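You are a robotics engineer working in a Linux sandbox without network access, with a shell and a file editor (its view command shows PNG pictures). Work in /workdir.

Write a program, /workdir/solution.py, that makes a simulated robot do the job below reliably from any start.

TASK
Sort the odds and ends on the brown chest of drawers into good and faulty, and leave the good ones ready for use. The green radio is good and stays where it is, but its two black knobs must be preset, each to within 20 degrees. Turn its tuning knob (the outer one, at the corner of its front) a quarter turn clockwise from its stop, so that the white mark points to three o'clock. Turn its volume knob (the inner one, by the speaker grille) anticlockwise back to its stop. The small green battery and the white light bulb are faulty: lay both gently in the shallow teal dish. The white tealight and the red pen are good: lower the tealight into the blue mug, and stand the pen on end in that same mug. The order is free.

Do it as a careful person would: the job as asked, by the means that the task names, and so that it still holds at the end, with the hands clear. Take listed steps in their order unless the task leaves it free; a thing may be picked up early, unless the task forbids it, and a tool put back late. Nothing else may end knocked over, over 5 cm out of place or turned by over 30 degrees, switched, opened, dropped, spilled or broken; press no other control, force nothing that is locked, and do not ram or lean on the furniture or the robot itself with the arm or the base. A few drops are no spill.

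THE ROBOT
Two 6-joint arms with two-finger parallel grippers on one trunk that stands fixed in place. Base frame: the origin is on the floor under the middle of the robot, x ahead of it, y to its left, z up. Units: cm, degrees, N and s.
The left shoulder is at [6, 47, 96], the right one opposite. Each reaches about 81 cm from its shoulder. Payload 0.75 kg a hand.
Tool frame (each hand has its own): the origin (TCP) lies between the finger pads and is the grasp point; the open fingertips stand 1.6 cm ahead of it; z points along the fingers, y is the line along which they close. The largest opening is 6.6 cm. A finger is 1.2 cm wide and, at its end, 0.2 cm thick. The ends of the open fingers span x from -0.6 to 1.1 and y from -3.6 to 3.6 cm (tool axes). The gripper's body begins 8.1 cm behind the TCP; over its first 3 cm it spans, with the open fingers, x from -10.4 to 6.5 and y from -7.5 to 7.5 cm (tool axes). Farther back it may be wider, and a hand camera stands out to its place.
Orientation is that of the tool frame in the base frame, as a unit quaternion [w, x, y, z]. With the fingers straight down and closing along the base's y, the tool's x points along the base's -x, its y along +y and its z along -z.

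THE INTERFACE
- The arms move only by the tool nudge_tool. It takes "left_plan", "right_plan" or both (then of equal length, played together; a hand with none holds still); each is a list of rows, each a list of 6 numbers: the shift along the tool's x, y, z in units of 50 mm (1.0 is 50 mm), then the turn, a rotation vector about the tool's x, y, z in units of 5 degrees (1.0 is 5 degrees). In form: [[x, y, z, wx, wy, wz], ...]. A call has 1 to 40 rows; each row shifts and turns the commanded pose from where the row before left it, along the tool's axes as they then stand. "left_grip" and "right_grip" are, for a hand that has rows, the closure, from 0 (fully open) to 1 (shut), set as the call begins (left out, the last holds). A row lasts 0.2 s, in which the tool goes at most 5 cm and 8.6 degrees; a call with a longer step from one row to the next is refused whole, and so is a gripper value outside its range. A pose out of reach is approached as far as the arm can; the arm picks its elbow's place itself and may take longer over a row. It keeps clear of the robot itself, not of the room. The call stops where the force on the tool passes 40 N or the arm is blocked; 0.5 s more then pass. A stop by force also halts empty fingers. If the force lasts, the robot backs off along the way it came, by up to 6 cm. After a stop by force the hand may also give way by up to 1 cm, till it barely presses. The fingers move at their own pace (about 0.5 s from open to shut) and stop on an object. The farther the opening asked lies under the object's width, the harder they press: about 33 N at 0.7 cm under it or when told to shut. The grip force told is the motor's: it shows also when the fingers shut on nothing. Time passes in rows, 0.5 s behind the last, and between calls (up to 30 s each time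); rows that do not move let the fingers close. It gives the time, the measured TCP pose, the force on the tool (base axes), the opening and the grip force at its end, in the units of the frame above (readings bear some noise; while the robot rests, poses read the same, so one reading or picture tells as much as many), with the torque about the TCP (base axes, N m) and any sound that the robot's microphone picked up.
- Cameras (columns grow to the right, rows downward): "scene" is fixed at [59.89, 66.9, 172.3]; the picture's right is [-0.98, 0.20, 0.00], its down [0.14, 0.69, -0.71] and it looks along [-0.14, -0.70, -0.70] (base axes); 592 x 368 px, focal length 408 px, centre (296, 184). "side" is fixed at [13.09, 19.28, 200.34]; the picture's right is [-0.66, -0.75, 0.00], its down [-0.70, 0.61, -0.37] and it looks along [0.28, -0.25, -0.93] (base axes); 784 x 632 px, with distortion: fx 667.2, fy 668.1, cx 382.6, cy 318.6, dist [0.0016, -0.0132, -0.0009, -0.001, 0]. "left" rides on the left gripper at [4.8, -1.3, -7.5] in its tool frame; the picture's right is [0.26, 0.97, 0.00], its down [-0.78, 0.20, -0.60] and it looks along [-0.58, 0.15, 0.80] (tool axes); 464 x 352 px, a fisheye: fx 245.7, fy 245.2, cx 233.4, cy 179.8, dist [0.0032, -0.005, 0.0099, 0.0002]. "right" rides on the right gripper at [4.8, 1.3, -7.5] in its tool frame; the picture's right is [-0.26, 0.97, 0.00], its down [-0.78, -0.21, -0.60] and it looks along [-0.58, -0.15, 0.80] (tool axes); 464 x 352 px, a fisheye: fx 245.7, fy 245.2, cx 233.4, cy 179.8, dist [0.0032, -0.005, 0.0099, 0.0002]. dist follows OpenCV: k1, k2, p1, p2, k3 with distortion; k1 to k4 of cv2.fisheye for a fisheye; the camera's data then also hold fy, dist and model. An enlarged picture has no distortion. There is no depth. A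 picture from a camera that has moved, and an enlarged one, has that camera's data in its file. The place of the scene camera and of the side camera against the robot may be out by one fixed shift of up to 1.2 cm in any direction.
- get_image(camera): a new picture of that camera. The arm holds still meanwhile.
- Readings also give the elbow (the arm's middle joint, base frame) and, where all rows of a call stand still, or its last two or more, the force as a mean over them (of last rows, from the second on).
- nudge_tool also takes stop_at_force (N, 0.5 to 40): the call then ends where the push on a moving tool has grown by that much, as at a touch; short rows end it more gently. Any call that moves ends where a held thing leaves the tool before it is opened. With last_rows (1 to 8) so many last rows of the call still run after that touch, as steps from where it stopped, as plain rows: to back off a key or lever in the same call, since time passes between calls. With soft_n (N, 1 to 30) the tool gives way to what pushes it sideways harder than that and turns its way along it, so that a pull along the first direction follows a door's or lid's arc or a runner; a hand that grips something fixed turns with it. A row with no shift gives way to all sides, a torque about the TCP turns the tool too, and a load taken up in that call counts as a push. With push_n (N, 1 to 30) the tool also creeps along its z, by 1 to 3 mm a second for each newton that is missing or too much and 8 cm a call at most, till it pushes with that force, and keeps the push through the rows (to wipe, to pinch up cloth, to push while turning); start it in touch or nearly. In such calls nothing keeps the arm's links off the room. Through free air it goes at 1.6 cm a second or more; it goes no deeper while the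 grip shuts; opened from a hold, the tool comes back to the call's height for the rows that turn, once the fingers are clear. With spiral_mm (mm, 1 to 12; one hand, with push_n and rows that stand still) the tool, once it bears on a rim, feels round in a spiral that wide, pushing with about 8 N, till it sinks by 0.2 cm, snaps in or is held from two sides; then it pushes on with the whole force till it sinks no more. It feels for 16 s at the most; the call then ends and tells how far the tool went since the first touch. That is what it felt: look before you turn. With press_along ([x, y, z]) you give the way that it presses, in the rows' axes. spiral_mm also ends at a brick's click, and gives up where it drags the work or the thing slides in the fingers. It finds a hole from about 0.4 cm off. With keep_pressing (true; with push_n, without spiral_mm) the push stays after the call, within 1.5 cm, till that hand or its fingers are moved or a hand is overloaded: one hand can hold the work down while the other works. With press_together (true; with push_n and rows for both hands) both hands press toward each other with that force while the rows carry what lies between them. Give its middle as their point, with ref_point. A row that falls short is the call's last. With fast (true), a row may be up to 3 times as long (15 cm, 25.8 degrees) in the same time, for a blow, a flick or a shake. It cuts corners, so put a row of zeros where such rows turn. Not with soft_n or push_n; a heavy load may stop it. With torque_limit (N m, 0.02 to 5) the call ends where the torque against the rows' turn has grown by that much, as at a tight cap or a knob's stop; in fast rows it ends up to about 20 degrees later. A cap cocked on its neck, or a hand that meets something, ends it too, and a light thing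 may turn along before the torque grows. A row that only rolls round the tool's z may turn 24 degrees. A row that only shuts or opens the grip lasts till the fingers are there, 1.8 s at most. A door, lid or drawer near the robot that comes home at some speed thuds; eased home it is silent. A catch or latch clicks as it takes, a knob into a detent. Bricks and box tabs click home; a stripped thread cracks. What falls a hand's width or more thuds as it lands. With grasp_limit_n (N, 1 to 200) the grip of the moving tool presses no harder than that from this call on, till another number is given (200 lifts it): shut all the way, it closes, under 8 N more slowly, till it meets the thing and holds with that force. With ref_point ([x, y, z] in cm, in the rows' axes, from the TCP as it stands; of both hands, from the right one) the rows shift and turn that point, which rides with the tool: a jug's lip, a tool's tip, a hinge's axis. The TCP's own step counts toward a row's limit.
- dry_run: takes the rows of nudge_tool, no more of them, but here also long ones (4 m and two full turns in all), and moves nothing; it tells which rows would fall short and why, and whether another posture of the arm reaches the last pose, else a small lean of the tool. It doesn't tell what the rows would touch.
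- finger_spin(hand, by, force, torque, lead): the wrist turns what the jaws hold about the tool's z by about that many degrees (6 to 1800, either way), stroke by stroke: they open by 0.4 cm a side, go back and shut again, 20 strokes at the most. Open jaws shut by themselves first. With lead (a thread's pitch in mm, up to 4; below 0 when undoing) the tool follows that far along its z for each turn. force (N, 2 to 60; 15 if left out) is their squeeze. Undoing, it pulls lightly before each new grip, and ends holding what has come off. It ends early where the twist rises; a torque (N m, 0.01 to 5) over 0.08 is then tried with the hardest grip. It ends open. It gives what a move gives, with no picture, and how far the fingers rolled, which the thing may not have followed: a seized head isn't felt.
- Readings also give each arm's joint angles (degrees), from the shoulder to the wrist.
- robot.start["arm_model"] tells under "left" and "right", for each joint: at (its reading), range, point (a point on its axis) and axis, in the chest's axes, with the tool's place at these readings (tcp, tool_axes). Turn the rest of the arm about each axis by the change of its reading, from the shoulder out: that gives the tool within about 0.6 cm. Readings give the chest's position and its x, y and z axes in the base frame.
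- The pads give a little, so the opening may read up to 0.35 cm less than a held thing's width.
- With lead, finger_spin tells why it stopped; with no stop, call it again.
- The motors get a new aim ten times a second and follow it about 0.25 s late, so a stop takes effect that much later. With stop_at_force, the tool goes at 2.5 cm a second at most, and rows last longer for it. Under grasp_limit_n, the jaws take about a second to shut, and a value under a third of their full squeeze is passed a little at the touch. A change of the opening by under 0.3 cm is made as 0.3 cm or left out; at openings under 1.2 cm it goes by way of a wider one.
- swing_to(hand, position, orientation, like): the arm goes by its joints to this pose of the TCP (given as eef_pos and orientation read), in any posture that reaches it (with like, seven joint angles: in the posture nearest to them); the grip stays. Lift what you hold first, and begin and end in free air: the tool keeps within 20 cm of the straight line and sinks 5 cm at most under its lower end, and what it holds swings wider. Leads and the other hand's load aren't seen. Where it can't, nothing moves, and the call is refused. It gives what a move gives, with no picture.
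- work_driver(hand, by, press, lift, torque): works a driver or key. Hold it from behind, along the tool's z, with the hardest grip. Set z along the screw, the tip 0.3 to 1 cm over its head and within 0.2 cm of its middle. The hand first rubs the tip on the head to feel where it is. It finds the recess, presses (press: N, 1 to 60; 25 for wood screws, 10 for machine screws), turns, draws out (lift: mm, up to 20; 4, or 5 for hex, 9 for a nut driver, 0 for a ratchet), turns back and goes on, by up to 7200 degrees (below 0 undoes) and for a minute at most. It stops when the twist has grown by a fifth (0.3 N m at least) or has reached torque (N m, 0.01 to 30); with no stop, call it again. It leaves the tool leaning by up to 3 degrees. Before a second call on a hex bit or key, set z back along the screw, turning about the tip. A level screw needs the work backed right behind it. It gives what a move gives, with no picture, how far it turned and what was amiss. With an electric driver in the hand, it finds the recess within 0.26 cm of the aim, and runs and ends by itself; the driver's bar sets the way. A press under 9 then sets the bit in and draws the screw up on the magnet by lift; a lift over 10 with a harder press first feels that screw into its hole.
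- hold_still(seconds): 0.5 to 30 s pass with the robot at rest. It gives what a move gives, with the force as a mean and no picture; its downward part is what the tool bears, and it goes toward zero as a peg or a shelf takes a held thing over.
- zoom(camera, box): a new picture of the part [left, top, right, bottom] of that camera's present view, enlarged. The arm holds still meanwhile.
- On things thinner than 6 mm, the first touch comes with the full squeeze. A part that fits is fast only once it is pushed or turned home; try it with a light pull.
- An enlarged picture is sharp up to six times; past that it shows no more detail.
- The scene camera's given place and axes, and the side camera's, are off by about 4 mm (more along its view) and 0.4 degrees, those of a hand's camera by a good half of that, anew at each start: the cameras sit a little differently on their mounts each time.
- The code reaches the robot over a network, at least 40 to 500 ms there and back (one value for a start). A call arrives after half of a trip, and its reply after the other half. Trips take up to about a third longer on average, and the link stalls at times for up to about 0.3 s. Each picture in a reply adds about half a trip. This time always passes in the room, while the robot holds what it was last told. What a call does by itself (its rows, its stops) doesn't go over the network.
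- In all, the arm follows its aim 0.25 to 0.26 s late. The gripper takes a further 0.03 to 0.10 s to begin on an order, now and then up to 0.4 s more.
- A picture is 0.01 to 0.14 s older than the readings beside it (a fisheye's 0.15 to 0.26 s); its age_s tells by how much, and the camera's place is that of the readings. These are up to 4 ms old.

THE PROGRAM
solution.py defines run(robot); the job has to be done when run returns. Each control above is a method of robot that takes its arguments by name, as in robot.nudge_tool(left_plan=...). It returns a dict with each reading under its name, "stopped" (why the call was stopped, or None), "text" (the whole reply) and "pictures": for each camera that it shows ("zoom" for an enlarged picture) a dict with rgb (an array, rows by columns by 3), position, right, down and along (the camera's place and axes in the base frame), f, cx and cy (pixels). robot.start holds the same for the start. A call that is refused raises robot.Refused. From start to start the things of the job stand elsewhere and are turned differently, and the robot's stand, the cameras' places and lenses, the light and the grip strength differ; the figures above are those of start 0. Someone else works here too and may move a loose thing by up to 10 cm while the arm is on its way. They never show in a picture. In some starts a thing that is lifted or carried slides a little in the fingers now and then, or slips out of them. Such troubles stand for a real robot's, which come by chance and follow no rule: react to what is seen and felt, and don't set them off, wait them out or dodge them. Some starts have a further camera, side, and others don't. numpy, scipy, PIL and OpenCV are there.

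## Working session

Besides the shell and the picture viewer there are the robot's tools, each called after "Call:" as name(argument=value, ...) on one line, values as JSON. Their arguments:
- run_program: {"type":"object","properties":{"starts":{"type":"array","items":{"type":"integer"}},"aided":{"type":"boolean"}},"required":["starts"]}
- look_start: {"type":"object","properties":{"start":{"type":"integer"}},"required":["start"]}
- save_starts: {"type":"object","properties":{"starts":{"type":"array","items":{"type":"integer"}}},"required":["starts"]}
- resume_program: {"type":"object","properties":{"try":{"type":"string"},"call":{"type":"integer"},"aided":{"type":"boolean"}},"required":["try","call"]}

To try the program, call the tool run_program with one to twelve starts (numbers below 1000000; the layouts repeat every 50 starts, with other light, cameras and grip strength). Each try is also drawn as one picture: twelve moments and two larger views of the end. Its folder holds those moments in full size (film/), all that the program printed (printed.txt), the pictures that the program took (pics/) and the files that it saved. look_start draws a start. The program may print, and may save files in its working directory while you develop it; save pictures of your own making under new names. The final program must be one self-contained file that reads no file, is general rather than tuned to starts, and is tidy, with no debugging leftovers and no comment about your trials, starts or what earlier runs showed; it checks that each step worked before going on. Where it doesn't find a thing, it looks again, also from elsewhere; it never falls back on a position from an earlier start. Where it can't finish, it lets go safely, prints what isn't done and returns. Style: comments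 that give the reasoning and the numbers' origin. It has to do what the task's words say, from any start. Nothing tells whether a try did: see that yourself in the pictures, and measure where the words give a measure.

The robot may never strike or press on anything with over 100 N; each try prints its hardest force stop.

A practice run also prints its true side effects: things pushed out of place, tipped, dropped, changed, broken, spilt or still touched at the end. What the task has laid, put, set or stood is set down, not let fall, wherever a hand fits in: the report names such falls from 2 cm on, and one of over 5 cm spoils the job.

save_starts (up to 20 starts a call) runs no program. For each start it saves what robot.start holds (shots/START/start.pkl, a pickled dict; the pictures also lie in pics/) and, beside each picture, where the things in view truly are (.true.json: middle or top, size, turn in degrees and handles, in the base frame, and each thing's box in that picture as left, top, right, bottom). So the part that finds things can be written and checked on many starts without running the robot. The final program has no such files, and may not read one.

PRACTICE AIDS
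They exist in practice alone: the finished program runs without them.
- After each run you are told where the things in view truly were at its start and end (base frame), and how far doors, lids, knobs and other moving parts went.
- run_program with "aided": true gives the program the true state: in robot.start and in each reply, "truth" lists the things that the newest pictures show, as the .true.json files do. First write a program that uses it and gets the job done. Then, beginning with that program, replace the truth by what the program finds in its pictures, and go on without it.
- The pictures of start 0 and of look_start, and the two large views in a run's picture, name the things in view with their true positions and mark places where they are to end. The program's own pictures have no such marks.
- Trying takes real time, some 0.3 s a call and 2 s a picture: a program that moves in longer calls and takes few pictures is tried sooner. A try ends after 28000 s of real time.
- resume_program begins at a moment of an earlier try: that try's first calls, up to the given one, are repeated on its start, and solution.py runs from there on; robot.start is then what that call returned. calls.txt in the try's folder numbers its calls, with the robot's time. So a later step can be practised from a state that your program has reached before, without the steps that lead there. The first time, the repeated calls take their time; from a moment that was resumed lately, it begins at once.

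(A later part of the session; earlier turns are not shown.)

Call:
run_program(starts=[40,41,42,43,44,45,46,47,48,49], aided=false)

```text
start 40: the program ran to its end; ended at 489 s after 206 calls; force stops 0; side effects: none; picture: runs/037_start40/film.png
truly, at the start (base frame, cm): radio tuning knob middle [53.1, -7.9, 91.6], turned to 0.0 degrees (shut 0.0, open 270.0); radio volume knob middle [53.1, -3.2, 91.6], turned to 90.0 degrees (shut 0.0, open 270.0); aa battery middle [43.1, -10.6, 86.7], turned -32.0 degrees; teal dish middle [57.9, -31.6, 87.6], turned -36.0 degrees; light bulb middle [35.9, -37.6, 88.9], turned 32.0 degrees; tealight middle [34.4, -5.0, 86.8], turned -113.0 degrees; mug middle [49.8, 27.8, 90.7], turned 151.0 degrees; pen middle [43.7, 7.1, 86.5], turned 92.0 degrees; mug top [51.4, 26.9, 86.7], turned 151.0 degrees; coaster middle [36.0, 31.0, 86.3], turned 0.0 degrees; radio middle [58.2, 2.0, 95.6], turned -90.0 degrees; radio cord middle [66.9, -13.0, 90.1]; radio plug middle [67.0, -13.0, 88.1], turned 0.0 degrees
truly, at the end (base frame, cm): radio tuning knob middle [53.1, -7.9, 91.6], turned to 89.8 degrees (shut 0.0, open 270.0); radio volume knob middle [53.1, -3.2, 91.6], turned to 0.0 degrees (shut 0.0, open 270.0); aa battery middle [55.5, -29.4, 87.3], turned 30.0 degrees; teal dish middle [57.9, -31.6, 87.6], turned -37.0 degrees; light bulb middle [58.6, -32.1, 89.5], turned -121.0 degrees; tealight middle [52.0, 26.2, 87.5], turned -115.0 degrees; mug middle [49.8, 27.8, 90.7], turned 152.0 degrees; pen middle [49.8, 29.0, 93.7], turned 141.0 degrees; mug top [51.4, 27.0, 86.7], turned 152.0 degrees; coaster middle [36.0, 31.0, 86.3], turned 0.0 degrees; teaspoon middle [40.0, -58.0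, 80.7], turned 10.0 degrees
truly, parts that move: radio tuning knob turns from 0 (shut) to 270 (open) degrees: 0 at the start, 0 to 89.8 on the way, 89.8 at the end; radio volume knob turns from 0 (shut) to 270 (open) degrees: 90 at the start, 0 to 90.4 on the way, 0 at the end; top chest drawer slides from 0 (shut) to 333 (open) mm: 0 at the start, 0 to 0 on the way, 0 at the end; dial turns from 0 (shut) to 355 (open) degrees: 0 at the start, 0 to 0 on the way, 0 at the end
All done.

start 41: the program ran to its end; ended at 429 s after 198 calls; force stops 0; side effects: none; picture: runs/037_start41/film.png
truly, at the start (base frame, cm): radio tuning knob middle [53.1, -7.9, 91.6], turned to 0.0 degrees (shut 0.0, open 270.0); radio volume knob middle [53.1, -3.2, 91.6], turned to 90.0 degrees (shut 0.0, open 270.0); aa battery middle [29.9, -3.8, 86.7], turned 78.0 degrees; teal dish middle [59.4, -27.6, 87.6], turned 55.0 degrees; light bulb middle [35.4, -34.3, 88.9], turned 30.0 degrees; tealight middle [31.0, -10.5, 86.8], turned -11.0 degrees; mug middle [51.4, 25.9, 90.7], turned -95.0 degrees; pen middle [32.9, 21.4, 86.5], turned -21.0 degrees; mug top [51.6, 27.7, 86.7], turned -95.0 degrees; coaster middle [36.0, 31.0, 86.3], turned 0.0 degrees; radio middle [58.2, 2.0, 95.6], turned -90.0 degrees; radio cord middle [66.9, -13.0, 90.1]; radio plug middle [67.0, -13.0, 88.1], turned 0.0 degrees
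truly, at the end (base frame, cm): radio tuning knob middle [53.1, -7.9, 91.6], turned to 90.2 degrees (shut 0.0, open 270.0); radio volume knob middle [53.1, -3.2, 91.6], turned to 0.0 degrees (shut 0.0, open 270.0); aa battery middle [56.2, -28.1, 87.3], turned 76.0 degrees; teal dish middle [59.4, -27.6, 87.6], turned 55.0 degrees; light bulb middle [60.9, -26.7, 89.5], turned -62.0 degrees; tealight middle [52.2, 26.7, 87.5], turned -13.0 degrees; mug middle [51.4, 25.9, 90.7], turned -95.0 degrees; pen middle [49.9, 29.6, 93.6], turned -36.0 degrees; mug top [51.6, 27.7, 86.7], turned -95.0 degrees; coaster middle [36.0, 31.0, 86.3], turned 0.0 degrees; teaspoon middle [40.0, -58.0, 80.7], turned 10.0 degrees
truly, parts that move: radio tuning knob turns from 0 (shut) to 270 (open) degrees: 0 at the start, 0 to 90.8 on the way, 90.2 at the end; radio volume knob turns from 0 (shut) to 270 (open) degrees: 90 at the start, 0 to 93 on the way, 0 at the end; top chest drawer slides from 0 (shut) to 333 (open) mm: 0 at the start, 0 to 0 on the way, 0 at the end; dial turns from 0 (shut) to 355 (open) degrees: 0 at the start, 0 to 0 on the way, 0 at the end; second chest drawer slides from 0 (shut) to 333 (open) mm: 0 at the start, 0 to 0 on the way, 0 at the end
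All done.

start 42: the program ran to its end; ended at 476 s after 195 calls; force stops 0; side effects: none; picture: runs/037_start42/film.png
truly, at the start (base frame, cm): radio tuning knob middle [53.1, -12.9, 91.6], turned to 0.0 degrees (shut 0.0, open 270.0); radio volume knob middle [53.1, -8.2, 91.6], turned to 90.0 degrees (shut 0.0, open 270.0); aa battery middle [30.8, -9.0, 86.7], turned -39.0 degrees; teal dish middle [55.5, -34.0, 87.6], turned 152.0 degrees; light bulb middle [36.6, -36.9, 88.9], turned -13.0 degrees; tealight middle [40.2, -12.8, 86.8], turned -156.0 degrees; mug middle [50.3, 24.2, 90.7], turned 88.0 degrees; pen middle [42.6, 3.3, 86.5], turned -174.0 degrees; mug top [50.3, 22.4, 86.7], turned 88.0 degrees; coaster middle [36.0, 26.0, 86.3], turned 0.0 degrees; radio middle [58.2, -3.0, 95.6], turned -90.0 degrees; radio cord middle [66.9, -18.0, 90.1]
truly, at the end (base frame, cm): radio tuning knob middle [53.1, -12.9, 91.6], turned to 90.1 degrees (shut 0.0, open 270.0); radio volume knob middle [53.1, -8.2, 91.6], turned to 0.4 degrees (shut 0.0, open 270.0); aa battery middle [53.7, -36.6, 87.3], turned 135.0 degrees; teal dish middle [55.5, -34.0, 87.6], turned 152.0 degrees; light bulb middle [55.5, -33.1, 89.5], turned -16.0 degrees; tealight middle [51.1, 21.6, 87.5], turned -141.0 degrees; mug middle [50.3, 24.2, 90.7], turned 89.0 degrees; pen middle [47.5, 22.1, 93.7], turned -173.0 degrees; mug top [50.3, 22.4, 86.7], turned 89.0 degrees; coaster middle [36.0, 26.0, 86.3], turned 0.0 degrees; teaspoon middle [40.0, -63.0, 80.7], turned 10.0 degrees
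truly, parts that move: radio tuning knob turns from 0 (shut) to 270 (open) degrees: 0 at the start, 0 to 91.1 on the way, 90.1 at the end; radio volume knob turns from 0 (shut) to 270 (open) degrees: 90 at the start, 0.4 to 90.4 on the way, 0.4 at the end; top chest drawer slides from 0 (shut) to 333 (open) mm: 0 at the start, 0 to 0 on the way, 0 at the end; second chest drawer slides from 0 (shut) to 333 (open) mm: 0 at the start, 0 to 0 on the way, 0 at the end; dial turns from 0 (shut) to 355 (open) degrees: 0 at the start, 0 to 0 on the way, 0 at the end
All done.

start 43: the program ran to its end; ended at 432 s after 202 calls; force stops 0; side effects: none; picture: runs/037_start43/film.png
truly, at the start (base frame, cm): radio tuning knob middle [53.1, -2.9, 91.6], turned to 0.0 degrees (shut 0.0, open 270.0); radio volume knob middle [53.1, 1.8, 91.6], turned to 90.0 degrees (shut 0.0, open 270.0); aa battery middle [35.9, -2.5, 86.7], turned 149.0 degrees; teal dish middle [56.1, -30.3, 87.6], turned 25.0 degrees; light bulb middle [37.4, -21.3, 88.9], turned -48.0 degrees; tealight middle [48.5, 11.4, 86.8], turned 63.0 degrees; mug middle [58.1, 31.0, 90.7], turned 90.0 degrees; pen middle [32.6, 24.6, 86.5], turned -140.0 degrees; mug top [58.1, 29.2, 86.7], turned 90.0 degrees; radio middle [58.2, 7.0, 95.6], turned -90.0 degrees; coaster middle [36.0, 36.0, 86.3], turned 0.0 degrees; top chest drawer middle [42.9, 3.0, 73.2], slid to 0.0 (shut 0.0, open 33.3)
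truly, at the end (base frame, cm): radio tuning knob middle [52.8, -2.9, 91.6], turned to 90.1 degrees (shut 0.0, open 270.0); radio volume knob middle [52.9, 1.8, 91.6], turned to 0.0 degrees (shut 0.0, open 270.0); aa battery middle [57.4, -33.0, 87.3], turned -164.0 degrees; teal dish middle [56.1, -30.3, 87.6], turned 25.0 degrees; light bulb middle [55.4, -30.1, 89.5], turned 43.0 degrees; tealight middle [58.3, 29.9, 87.5], turned 81.0 degrees; mug middle [58.2, 30.8, 90.7], turned 91.0 degrees; pen middle [57.3, 29.4, 92.6], turned -59.0 degrees; mug top [58.2, 29.0, 86.7], turned 91.0 degrees; coaster middle [36.0, 36.0, 86.3], turned 0.0 degrees; teaspoon middle [40.0, -53.0, 80.7], turned 10.0 degrees
truly, parts that move: radio tuning knob turns from 0 (shut) to 270 (open) degrees: 0 at the start, 0 to 91.2 on the way, 90.1 at the end; radio volume knob turns from 0 (shut) to 270 (open) degrees: 90 at the start, -0 to 90 on the way, 0 at the end; top chest drawer slides from 0 (shut) to 333 (open) mm: 0 at the start, 0 to 0 on the way, 0 at the end; dial turns from 0 (shut) to 355 (open) degrees: 0 at the start, 0 to 0 on the way, 0 at the end
All done.

start 44: the program ran to its end; ended at 466 s after 195 calls; force stops 0; side effects: none; picture: runs/037_start44/film.png
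truly, at the start (base frame, cm): radio tuning knob middle [53.1, -7.9, 91.6], turned to 0.0 degrees (shut 0.0, open 270.0); radio volume knob middle [53.1, -3.2, 91.6], turned to 90.0 degrees (shut 0.0, open 270.0); aa battery middle [41.0, -7.9, 86.7], turned -67.0 degrees; teal dish middle [56.3, -34.6, 87.6], turned 73.0 degrees; light bulb middle [32.2, -35.1, 88.9], turned 176.0 degrees; tealight middle [38.9, 8.1, 86.8], turned -122.0 degrees; mug middle [60.0, 25.9, 90.7], turned -74.0 degrees; pen middle [33.4, 15.3, 86.5], turned 87.0 degrees; mug top [59.5, 27.6, 86.7], turned -74.0 degrees; coaster middle [36.0, 31.0, 86.3], turned 0.0 degrees; teaspoon middle [40.0, -58.0, 80.7], turned 10.0 degrees; radio middle [58.2, 2.0, 95.6], turned -90.0 degrees
truly, at the end (base frame, cm): radio tuning knob middle [53.0, -7.9, 91.6], turned to 89.9 degrees (shut 0.0, open 270.0); radio volume knob middle [53.0, -3.2, 91.6], turned to 0.0 degrees (shut 0.0, open 270.0); aa battery middle [59.2, -32.6, 87.3], turned 136.0 degrees; teal dish middle [56.3, -34.6, 87.6], turned 73.0 degrees; light bulb middle [56.2, -35.4, 89.5], turned 163.0 degrees; tealight middle [60.1, 27.8, 87.5], turned -115.0 degrees; mug middle [60.0, 25.9, 90.7], turned -74.0 degrees; pen middle [57.6, 25.8, 93.7], turned 29.0 degrees; mug top [59.5, 27.6, 86.7], turned -74.0 degrees; coaster middle [36.0, 31.0, 86.3], turned 0.0 degrees; teaspoon middle [40.0, -58.0, 80.7], turned 10.0 degrees
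truly, parts that move: radio tuning knob turns from 0 (shut) to 270 (open) degrees: 0 at the start, 0 to 91.2 on the way, 89.9 at the end; radio volume knob turns from 0 (shut) to 270 (open) degrees: 90 at the start, -0 to 90.4 on the way, 0 at the end; top chest drawer slides from 0 (shut) to 333 (open) mm: 0 at the start, 0 to 0 on the way, 0 at the end; dial turns from 0 (shut) to 355 (open) degrees: 0 at the start, 0 to 0 on the way, 0 at the end
All done.

start 45: the program ran to its end; ended at 475 s after 203 calls; force stops 0; side effects: none; picture: runs/037_start45/film.png
truly, at the start (base frame, cm): radio tuning knob middle [53.1, -12.9, 91.6], turned to 0.0 degrees (shut 0.0, open 270.0); radio volume knob middle [53.1, -8.2, 91.6], turned to 90.0 degrees (shut 0.0, open 270.0); aa battery middle [48.7, -23.7, 86.7], turned -99.0 degrees; teal dish middle [56.8, -37.9, 87.6], turned -105.0 degrees; light bulb middle [32.9, -28.3, 88.9], turned 18.0 degrees; tealight middle [32.4, -13.6, 86.8], turned -176.0 degrees; mug middle [60.5, 20.3, 90.7], turned 106.0 degrees; pen middle [40.3, 3.1, 86.5], turned -72.0 degrees; mug top [61.0, 18.6, 86.7], turned 106.0 degrees; coaster middle [36.0, 26.0, 86.3], turned 0.0 degrees; radio middle [58.2, -3.0, 95.6], turned -90.0 degrees; radio cord middle [66.9, -18.0, 90.1]; top chest drawer middle [42.9, -7.0, 73.2], slid to 0.0 (shut 0.0, open 33.3); radio plug middle [67.0, -18.0, 88.1], turned 0.0 degrees
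truly, at the end (base frame, cm): radio tuning knob middle [53.1, -12.9, 91.6], turned to 90.0 degrees (shut 0.0, open 270.0); radio volume knob middle [53.1, -8.2, 91.6], turned to 0.0 degrees (shut 0.0, open 270.0); aa battery middle [56.7, -40.7, 87.3], turned 165.0 degrees; teal dish middle [56.8, -37.9, 87.6], turned -105.0 degrees; light bulb middle [56.6, -37.1, 89.5], turned -1.0 degrees; tealight middle [61.5, 17.9, 87.5], turned -147.0 degrees; mug middle [60.5, 20.3, 90.7], turned 106.0 degrees; pen middle [59.4, 20.6, 93.7], turned -53.0 degrees; mug top [61.0, 18.6, 86.7], turned 106.0 degrees; coaster middle [36.0, 26.0, 86.3], turned 0.0 degrees; teaspoon middle [40.0, -63.0, 80.7], turned 10.0 degrees
truly, parts that move: radio tuning knob turns from 0 (shut) to 270 (open) degrees: 0 at the start, 0 to 90 on the way, 90 at the end; radio volume knob turns from 0 (shut) to 270 (open) degrees: 90 at the start, 0 to 90.3 on the way, 0 at the end; top chest drawer slides from 0 (shut) to 333 (open) mm: 0 at the start, 0 to 0 on the way, 0 at the end; dial turns from 0 (shut) to 355 (open) degrees: 0 at the start, 0 to 0 on the way, 0 at the end; second chest drawer slides from 0 (shut) to 333 (open) mm: 0 at the start, 0 to 0 on the way, 0 at the end
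All done.

start 46: the program ran to its end; ended at 484 s after 207 calls; force stops 2, the hardest at 40 N; side effects: none; picture: runs/037_start46/film.png
truly, at the start (base frame, cm): radio tuning knob middle [58.1, -2.9, 91.6], turned to 0.0 degrees (shut 0.0, open 270.0); radio volume knob middle [58.1, 1.8, 91.6], turned to 90.0 degrees (shut 0.0, open 270.0); aa battery middle [45.5, 1.4, 86.7], turned -148.0 degrees; teal dish middle [55.0, -30.9, 87.6], turned 12.0 degrees; light bulb middle [40.3, -18.4, 88.9], turned -84.0 degrees; tealight middle [38.6, 1.6, 86.8], turned -11.0 degrees; mug middle [58.9, 32.7, 90.7], turned -157.0 degrees; pen middle [36.8, 22.7, 86.5], turned -38.0 degrees; mug top [60.5, 33.4, 86.7], turned -157.0 degrees; coaster middle [41.0, 36.0, 86.3], turned 0.0 degrees; radio middle [63.2, 7.0, 95.6], turned -90.0 degrees
truly, at the end (base frame, cm): radio tuning knob middle [57.4, -3.4, 91.6], turned to 89.9 degrees (shut 0.0, open 270.0); radio volume knob middle [57.5, 1.3, 91.6], turned to 0.0 degrees (shut 0.0, open 270.0); aa battery middle [55.0, -27.4, 87.3], turned 179.0 degrees; teal dish middle [55.0, -30.9, 87.6], turned 12.0 degrees; light bulb middle [55.3, -31.7, 89.5], turned -153.0 degrees; tealight middle [60.9, 32.5, 87.5], turned 17.0 degrees; mug middle [58.9, 32.7, 90.7], turned -157.0 degrees; pen middle [58.8, 35.3, 93.7], turned -52.0 degrees; mug top [60.5, 33.4, 86.7], turned -157.0 degrees; coaster middle [41.0, 36.0, 86.3], turned 0.0 degrees; teaspoon middle [45.0, -53.0, 80.7], turned 10.0 degrees
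truly, parts that move: radio tuning knob turns from 0 (shut) to 270 (open) degrees: 0 at the start, 0 to 95.4 on the way, 89.9 at the end; radio volume knob turns from 0 (shut) to 270 (open) degrees: 90 at the start, -0 to 90.6 on the way, 0 at the end; top chest drawer slides from 0 (shut) to 333 (open) mm: 0 at the start, 0 to 0 on the way, 0 at the end; dial turns from 0 (shut) to 355 (open) degrees: 0 at the start, 0 to 0 on the way, 0 at the end; second chest drawer slides from 0 (shut) to 333 (open) mm: 0 at the start, 0 to 0 on the way, 0 at the end
All done.

start 47: the program ran to its end; ended at 468 s after 210 calls; force stops 0; side effects: none; picture: runs/037_start47/film.png
truly, at the start (base frame, cm): radio tuning knob middle [53.1, -7.9, 91.6], turned to 0.0 degrees (shut 0.0, open 270.0); radio volume knob middle [53.1, -3.2, 91.6], turned to 90.0 degrees (shut 0.0, open 270.0); aa battery middle [40.0, -3.4, 86.7], turned 13.0 degrees; teal dish middle [49.2, -33.2, 87.6], turned -78.0 degrees; light bulb middle [36.1, -14.2, 88.9], turned -90.0 degrees; tealight middle [31.1, 7.9, 86.8], turned 64.0 degrees; mug middle [53.0, 24.0, 90.7], turned -174.0 degrees; pen middle [34.7, 12.8, 86.5], turned 3.0 degrees; mug top [54.8, 24.2, 86.7], turned -174.0 degrees; coaster middle [36.0, 31.0, 86.3], turned 0.0 degrees; radio middle [58.2, 2.0, 95.6], turned -90.0 degrees
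truly, at the end (base frame, cm): radio tuning knob middle [53.1, -7.9, 91.6], turned to 89.9 degrees (shut 0.0, open 270.0); radio volume knob middle [53.1, -3.2, 91.6], turned to 0.0 degrees (shut 0.0, open 270.0); aa battery middle [48.2, -35.7, 87.3], turned -1.0 degrees; teal dish middle [49.2, -33.2, 87.6], turned -78.0 degrees; light bulb middle [49.4, -32.3, 89.5], turned 163.0 degrees; tealight middle [54.5, 23.5, 87.5], turned 110.0 degrees; mug middle [53.0, 24.0, 90.7], turned -173.0 degrees; pen middle [56.7, 25.9, 93.7], turned -118.0 degrees; mug top [54.8, 24.2, 86.7], turned -173.0 degrees; coaster middle [36.0, 31.0, 86.3], turned 0.0 degrees; teaspoon middle [40.0, -58.0, 80.7], turned 10.0 degrees
truly, parts that move: radio tuning knob turns from 0 (shut) to 270 (open) degrees: 0 at the start, 0 to 90 on the way, 89.9 at the end; radio volume knob turns from 0 (shut) to 270 (open) degrees: 90 at the start, -0 to 90.6 on the way, 0 at the end; top chest drawer slides from 0 (shut) to 333 (open) mm: 0 at the start, 0 to 0 on the way, 0 at the end; dial turns from 0 (shut) to 355 (open) degrees: 0 at the start, 0 to 0 on the way, 0 at the end; second chest drawer slides from 0 (shut) to 333 (open) mm: 0 at the start, 0 to 0 on the way, 0 at the end
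Trouble: the tealight isn't where it was.
All done.

start 48: the program ran to its end; ended at 488 s after 214 calls; force stops 0; side effects: none; picture: runs/037_start48/film.png
truly, at the start (base frame, cm): radio tuning knob middle [53.1, -7.9, 91.6], turned to 0.0 degrees (shut 0.0, open 270.0); radio volume knob middle [53.1, -3.2, 91.6], turned to 90.0 degrees (shut 0.0, open 270.0); aa battery middle [31.0, -6.0, 86.7], turned -98.0 degrees; teal dish middle [59.9, -26.1, 87.6], turned 155.0 degrees; light bulb middle [40.2, -31.7, 88.9], turned -93.0 degrees; tealight middle [36.4, -8.0, 86.8], turned -179.0 degrees; mug middle [43.9, 15.9, 90.7], turned 155.0 degrees; pen middle [42.9, 1.3, 86.5], turned -137.0 degrees; mug top [45.5, 15.1, 86.7], turned 155.0 degrees; coaster middle [36.0, 31.0, 86.3], turned 0.0 degrees; radio middle [58.2, 2.0, 95.6], turned -90.0 degrees
truly, at the end (base frame, cm): radio tuning knob middle [53.0, -7.8, 91.6], turned to 90.2 degrees (shut 0.0, open 270.0); radio volume knob middle [53.0, -3.2, 91.6], turned to 0.6 degrees (shut 0.0, open 270.0); aa battery middle [58.0, -28.6, 87.3], turned 135.0 degrees; teal dish middle [59.9, -26.1, 87.6], turned 155.0 degrees; light bulb middle [60.5, -26.1, 89.5], turned 103.0 degrees; tealight middle [46.0, 14.2, 87.5], turned -175.0 degrees; mug middle [43.9, 15.9, 90.7], turned 155.0 degrees; pen middle [46.5, 15.1, 92.5], turned 0.0 degrees; mug top [45.5, 15.1, 86.7], turned 155.0 degrees; coaster middle [36.0, 31.0, 86.3], turned 0.0 degrees; teaspoon middle [40.0, -58.0, 80.7], turned 10.0 degrees
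truly, parts that move: radio tuning knob turns from 0 (shut) to 270 (open) degrees: 0 at the start, 0 to 90.8 on the way, 90.2 at the end; radio volume knob turns from 0 (shut) to 270 (open) degrees: 90 at the start, 0.6 to 91.4 on the way, 0.6 at the end; top chest drawer slides from 0 (shut) to 333 (open) mm: 0 at the start, 0 to 0 on the way, 0 at the end; dial turns from 0 (shut) to 355 (open) degrees: 0 at the start, 0 to 0 on the way, 0 at the end; second chest drawer slides from 0 (shut) to 333 (open) mm: 0 at the start, 0 to 0 on the way, 0 at the end
Trouble: the pen isn't where it was.
All done.

start 49: the program ran to its end; ended at 421 s after 202 calls; force stops 0; side effects: none; picture: runs/037_start49/film.png
truly, at the start (base frame, cm): radio tuning knob middle [53.1, -7.9, 91.6], turned to 0.0 degrees (shut 0.0, open 270.0); radio volume knob middle [53.1, -3.2, 91.6], turned to 90.0 degrees (shut 0.0, open 270.0); aa battery middle [44.5, -11.7, 86.7], turned -114.0 degrees; teal dish middle [55.1, -23.2, 87.6], turned -2.0 degrees; light bulb middle [31.9, -13.0, 88.9], turned -50.0 degrees; tealight middle [44.7, -2.2, 86.8], turned 153.0 degrees; mug middle [52.0, 22.4, 90.7], turned 8.0 degrees; pen middle [38.2, 15.2, 86.5], turned 81.0 degrees; mug top [50.2, 22.1, 86.7], turned 8.0 degrees; coaster middle [36.0, 31.0, 86.3], turned 0.0 degrees; radio middle [58.2, 2.0, 95.6], turned -90.0 degrees; radio cord middle [66.9, -13.0, 90.1]; radio plug middle [67.0, -13.0, 88.1], turned 0.0 degrees
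truly, at the end (base frame, cm): radio tuning knob middle [53.0, -7.8, 91.6], turned to 90.1 degrees (shut 0.0, open 270.0); radio volume knob middle [53.0, -3.1, 91.6], turned to 0.0 degrees (shut 0.0, open 270.0); aa battery middle [55.8, -26.2, 87.3], turned 179.0 degrees; teal dish middle [55.1, -23.2, 87.6], turned -3.0 degrees; light bulb middle [55.5, -22.5, 89.5], turned 149.0 degrees; tealight middle [49.7, 21.7, 87.5], turned 154.0 degrees; mug middle [52.0, 22.4, 90.7], turned 8.0 degrees; pen middle [53.0, 21.9, 93.7], turned 180.0 degrees; mug top [50.2, 22.1, 86.7], turned 8.0 degrees; coaster middle [36.0, 31.0, 86.3], turned 0.0 degrees; teaspoon middle [40.0, -58.0, 80.7], turned 10.0 degrees
truly, parts that move: radio tuning knob turns from 0 (shut) to 270 (open) degrees: 0 at the start, 0 to 90.2 on the way, 90.1 at the end; radio volume knob turns from 0 (shut) to 270 (open) degrees: 90 at the start, -0 to 91.5 on the way, 0 at the end; top chest drawer slides from 0 (shut) to 333 (open) mm: 0 at the start, 0 to 0 on the way, 0 at the end; dial turns from 0 (shut) to 355 (open) degrees: 0 at the start, 0 to 0 on the way, 0 at the end
All done.
```

```bash
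cd /workdir && python3 - <<'E'
from PIL import Image,ImageDraw
import glob
W=Image.new('RGB',(1600,1000))
for k,s in enumerate(range(40,50)):
    f=sorted(glob.glob(f'runs/037_start{s}/film/11_*'))[0]
    im=Image.open(f).convert('RGB').resize((400,250) if 0 else (533,333));ImageDraw.Draw(im).text((5,5),str(s),fill='yellow')
    if k==0:W=Image.new('RGB',(533*3,333*4))
    W.paste(im,(533*(k%3),333*(k//3)))
W.save('v/ends37.png')
E
grep -n -i "stop" runs/037_start46/calls.txt | cut -c1-200 | head; cmp solution.py final_v15.py && echo same; cmp solution.py runs/037_start46/solution.py && echo same_as_run; ls runs/037_start48/pics | tail -5; sed -n '100,106p' runs/037_start46/calls.txt | cut -c1-150
```

```text
same
same_as_run
243_left.png
247_right.json
247_right.png
250_right.json
250_right.png
100 218.7 s nudge_tool
101 225.7 s nudge_tool
102 226.0 s get_image
103 234.5 s nudge_tool
104 234.8 s get_image
105 243.2 s nudge_tool
106 252.0 s nudge_tool
```

View /workdir/v/ends37.png

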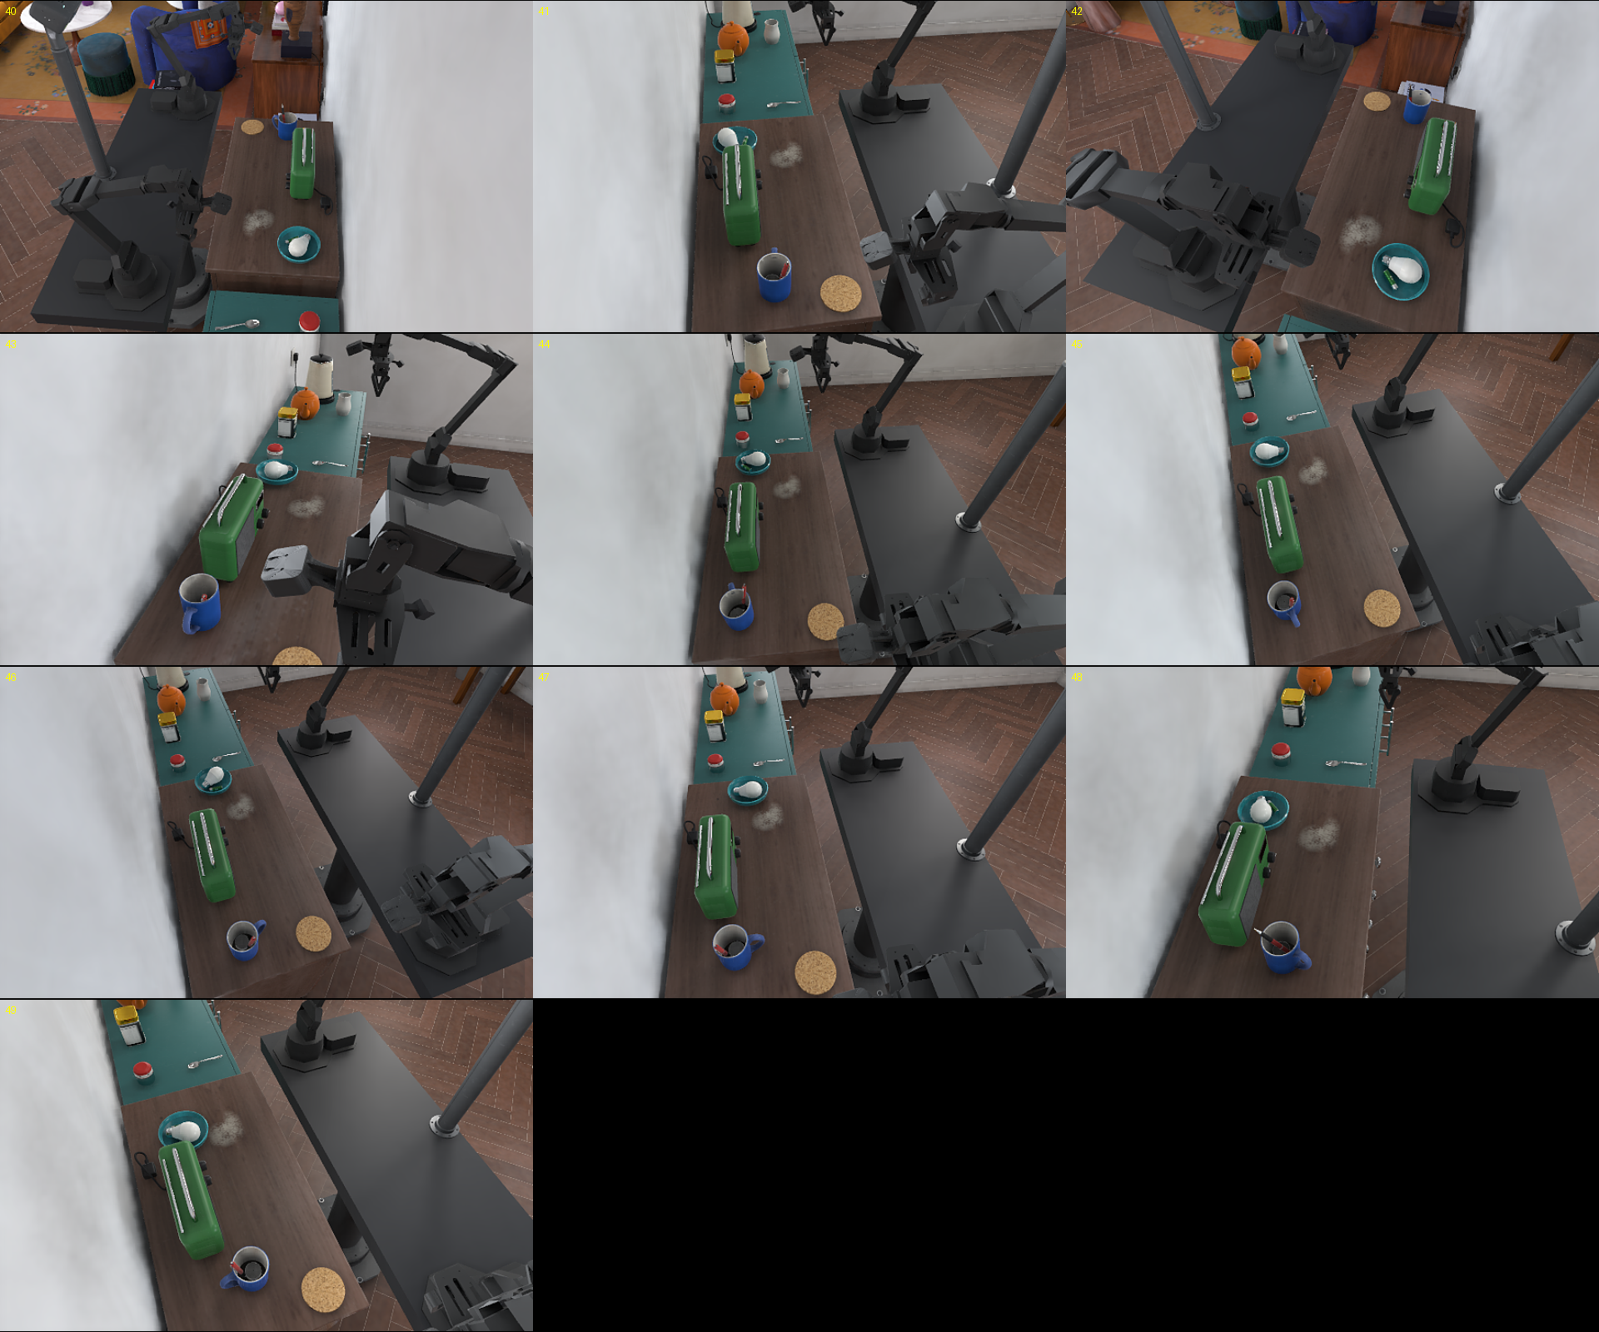

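View /workdir/runs/037_start46/film.png

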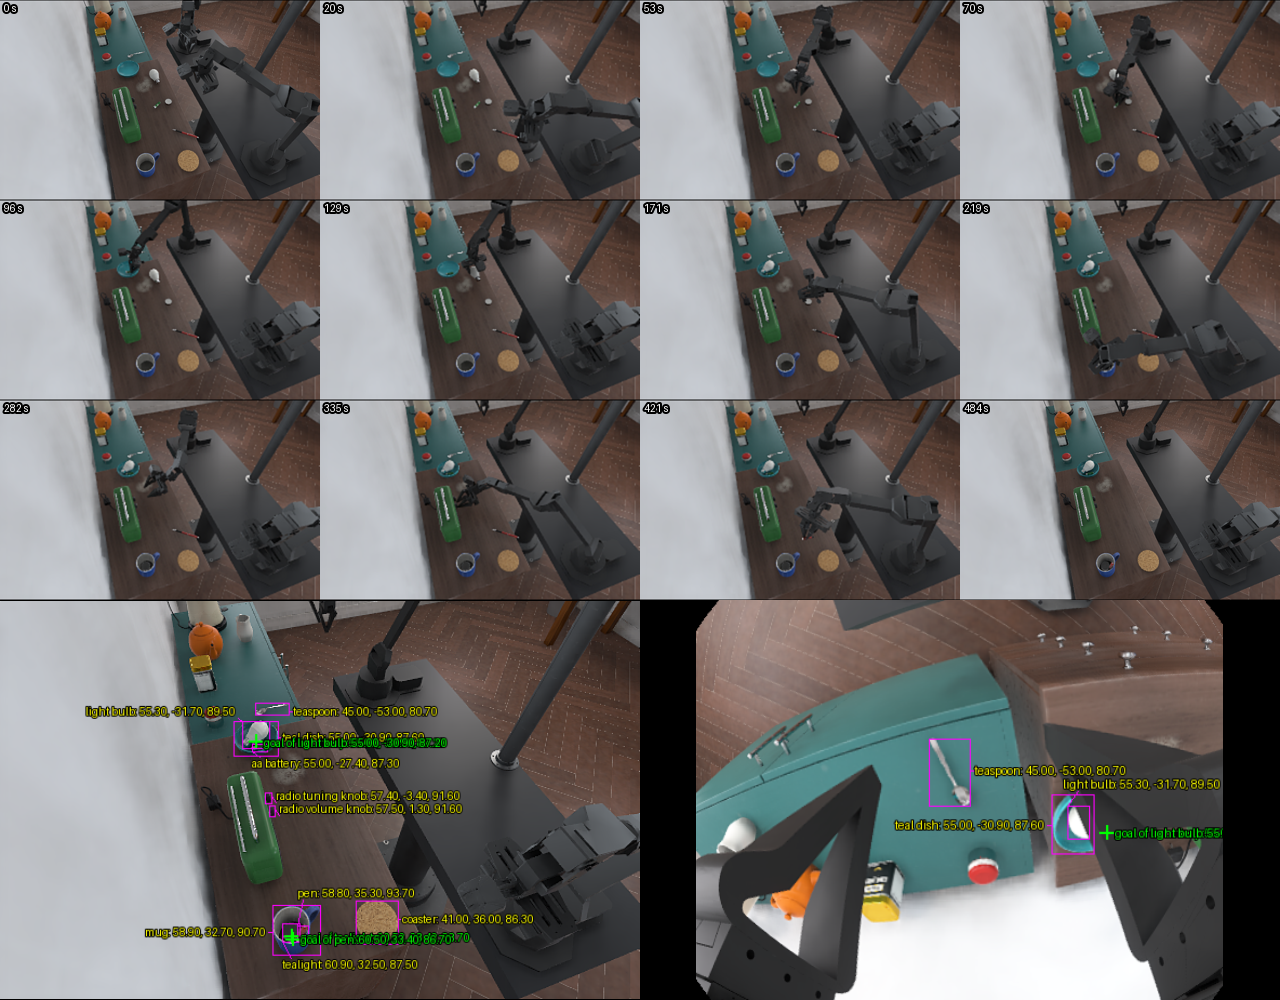

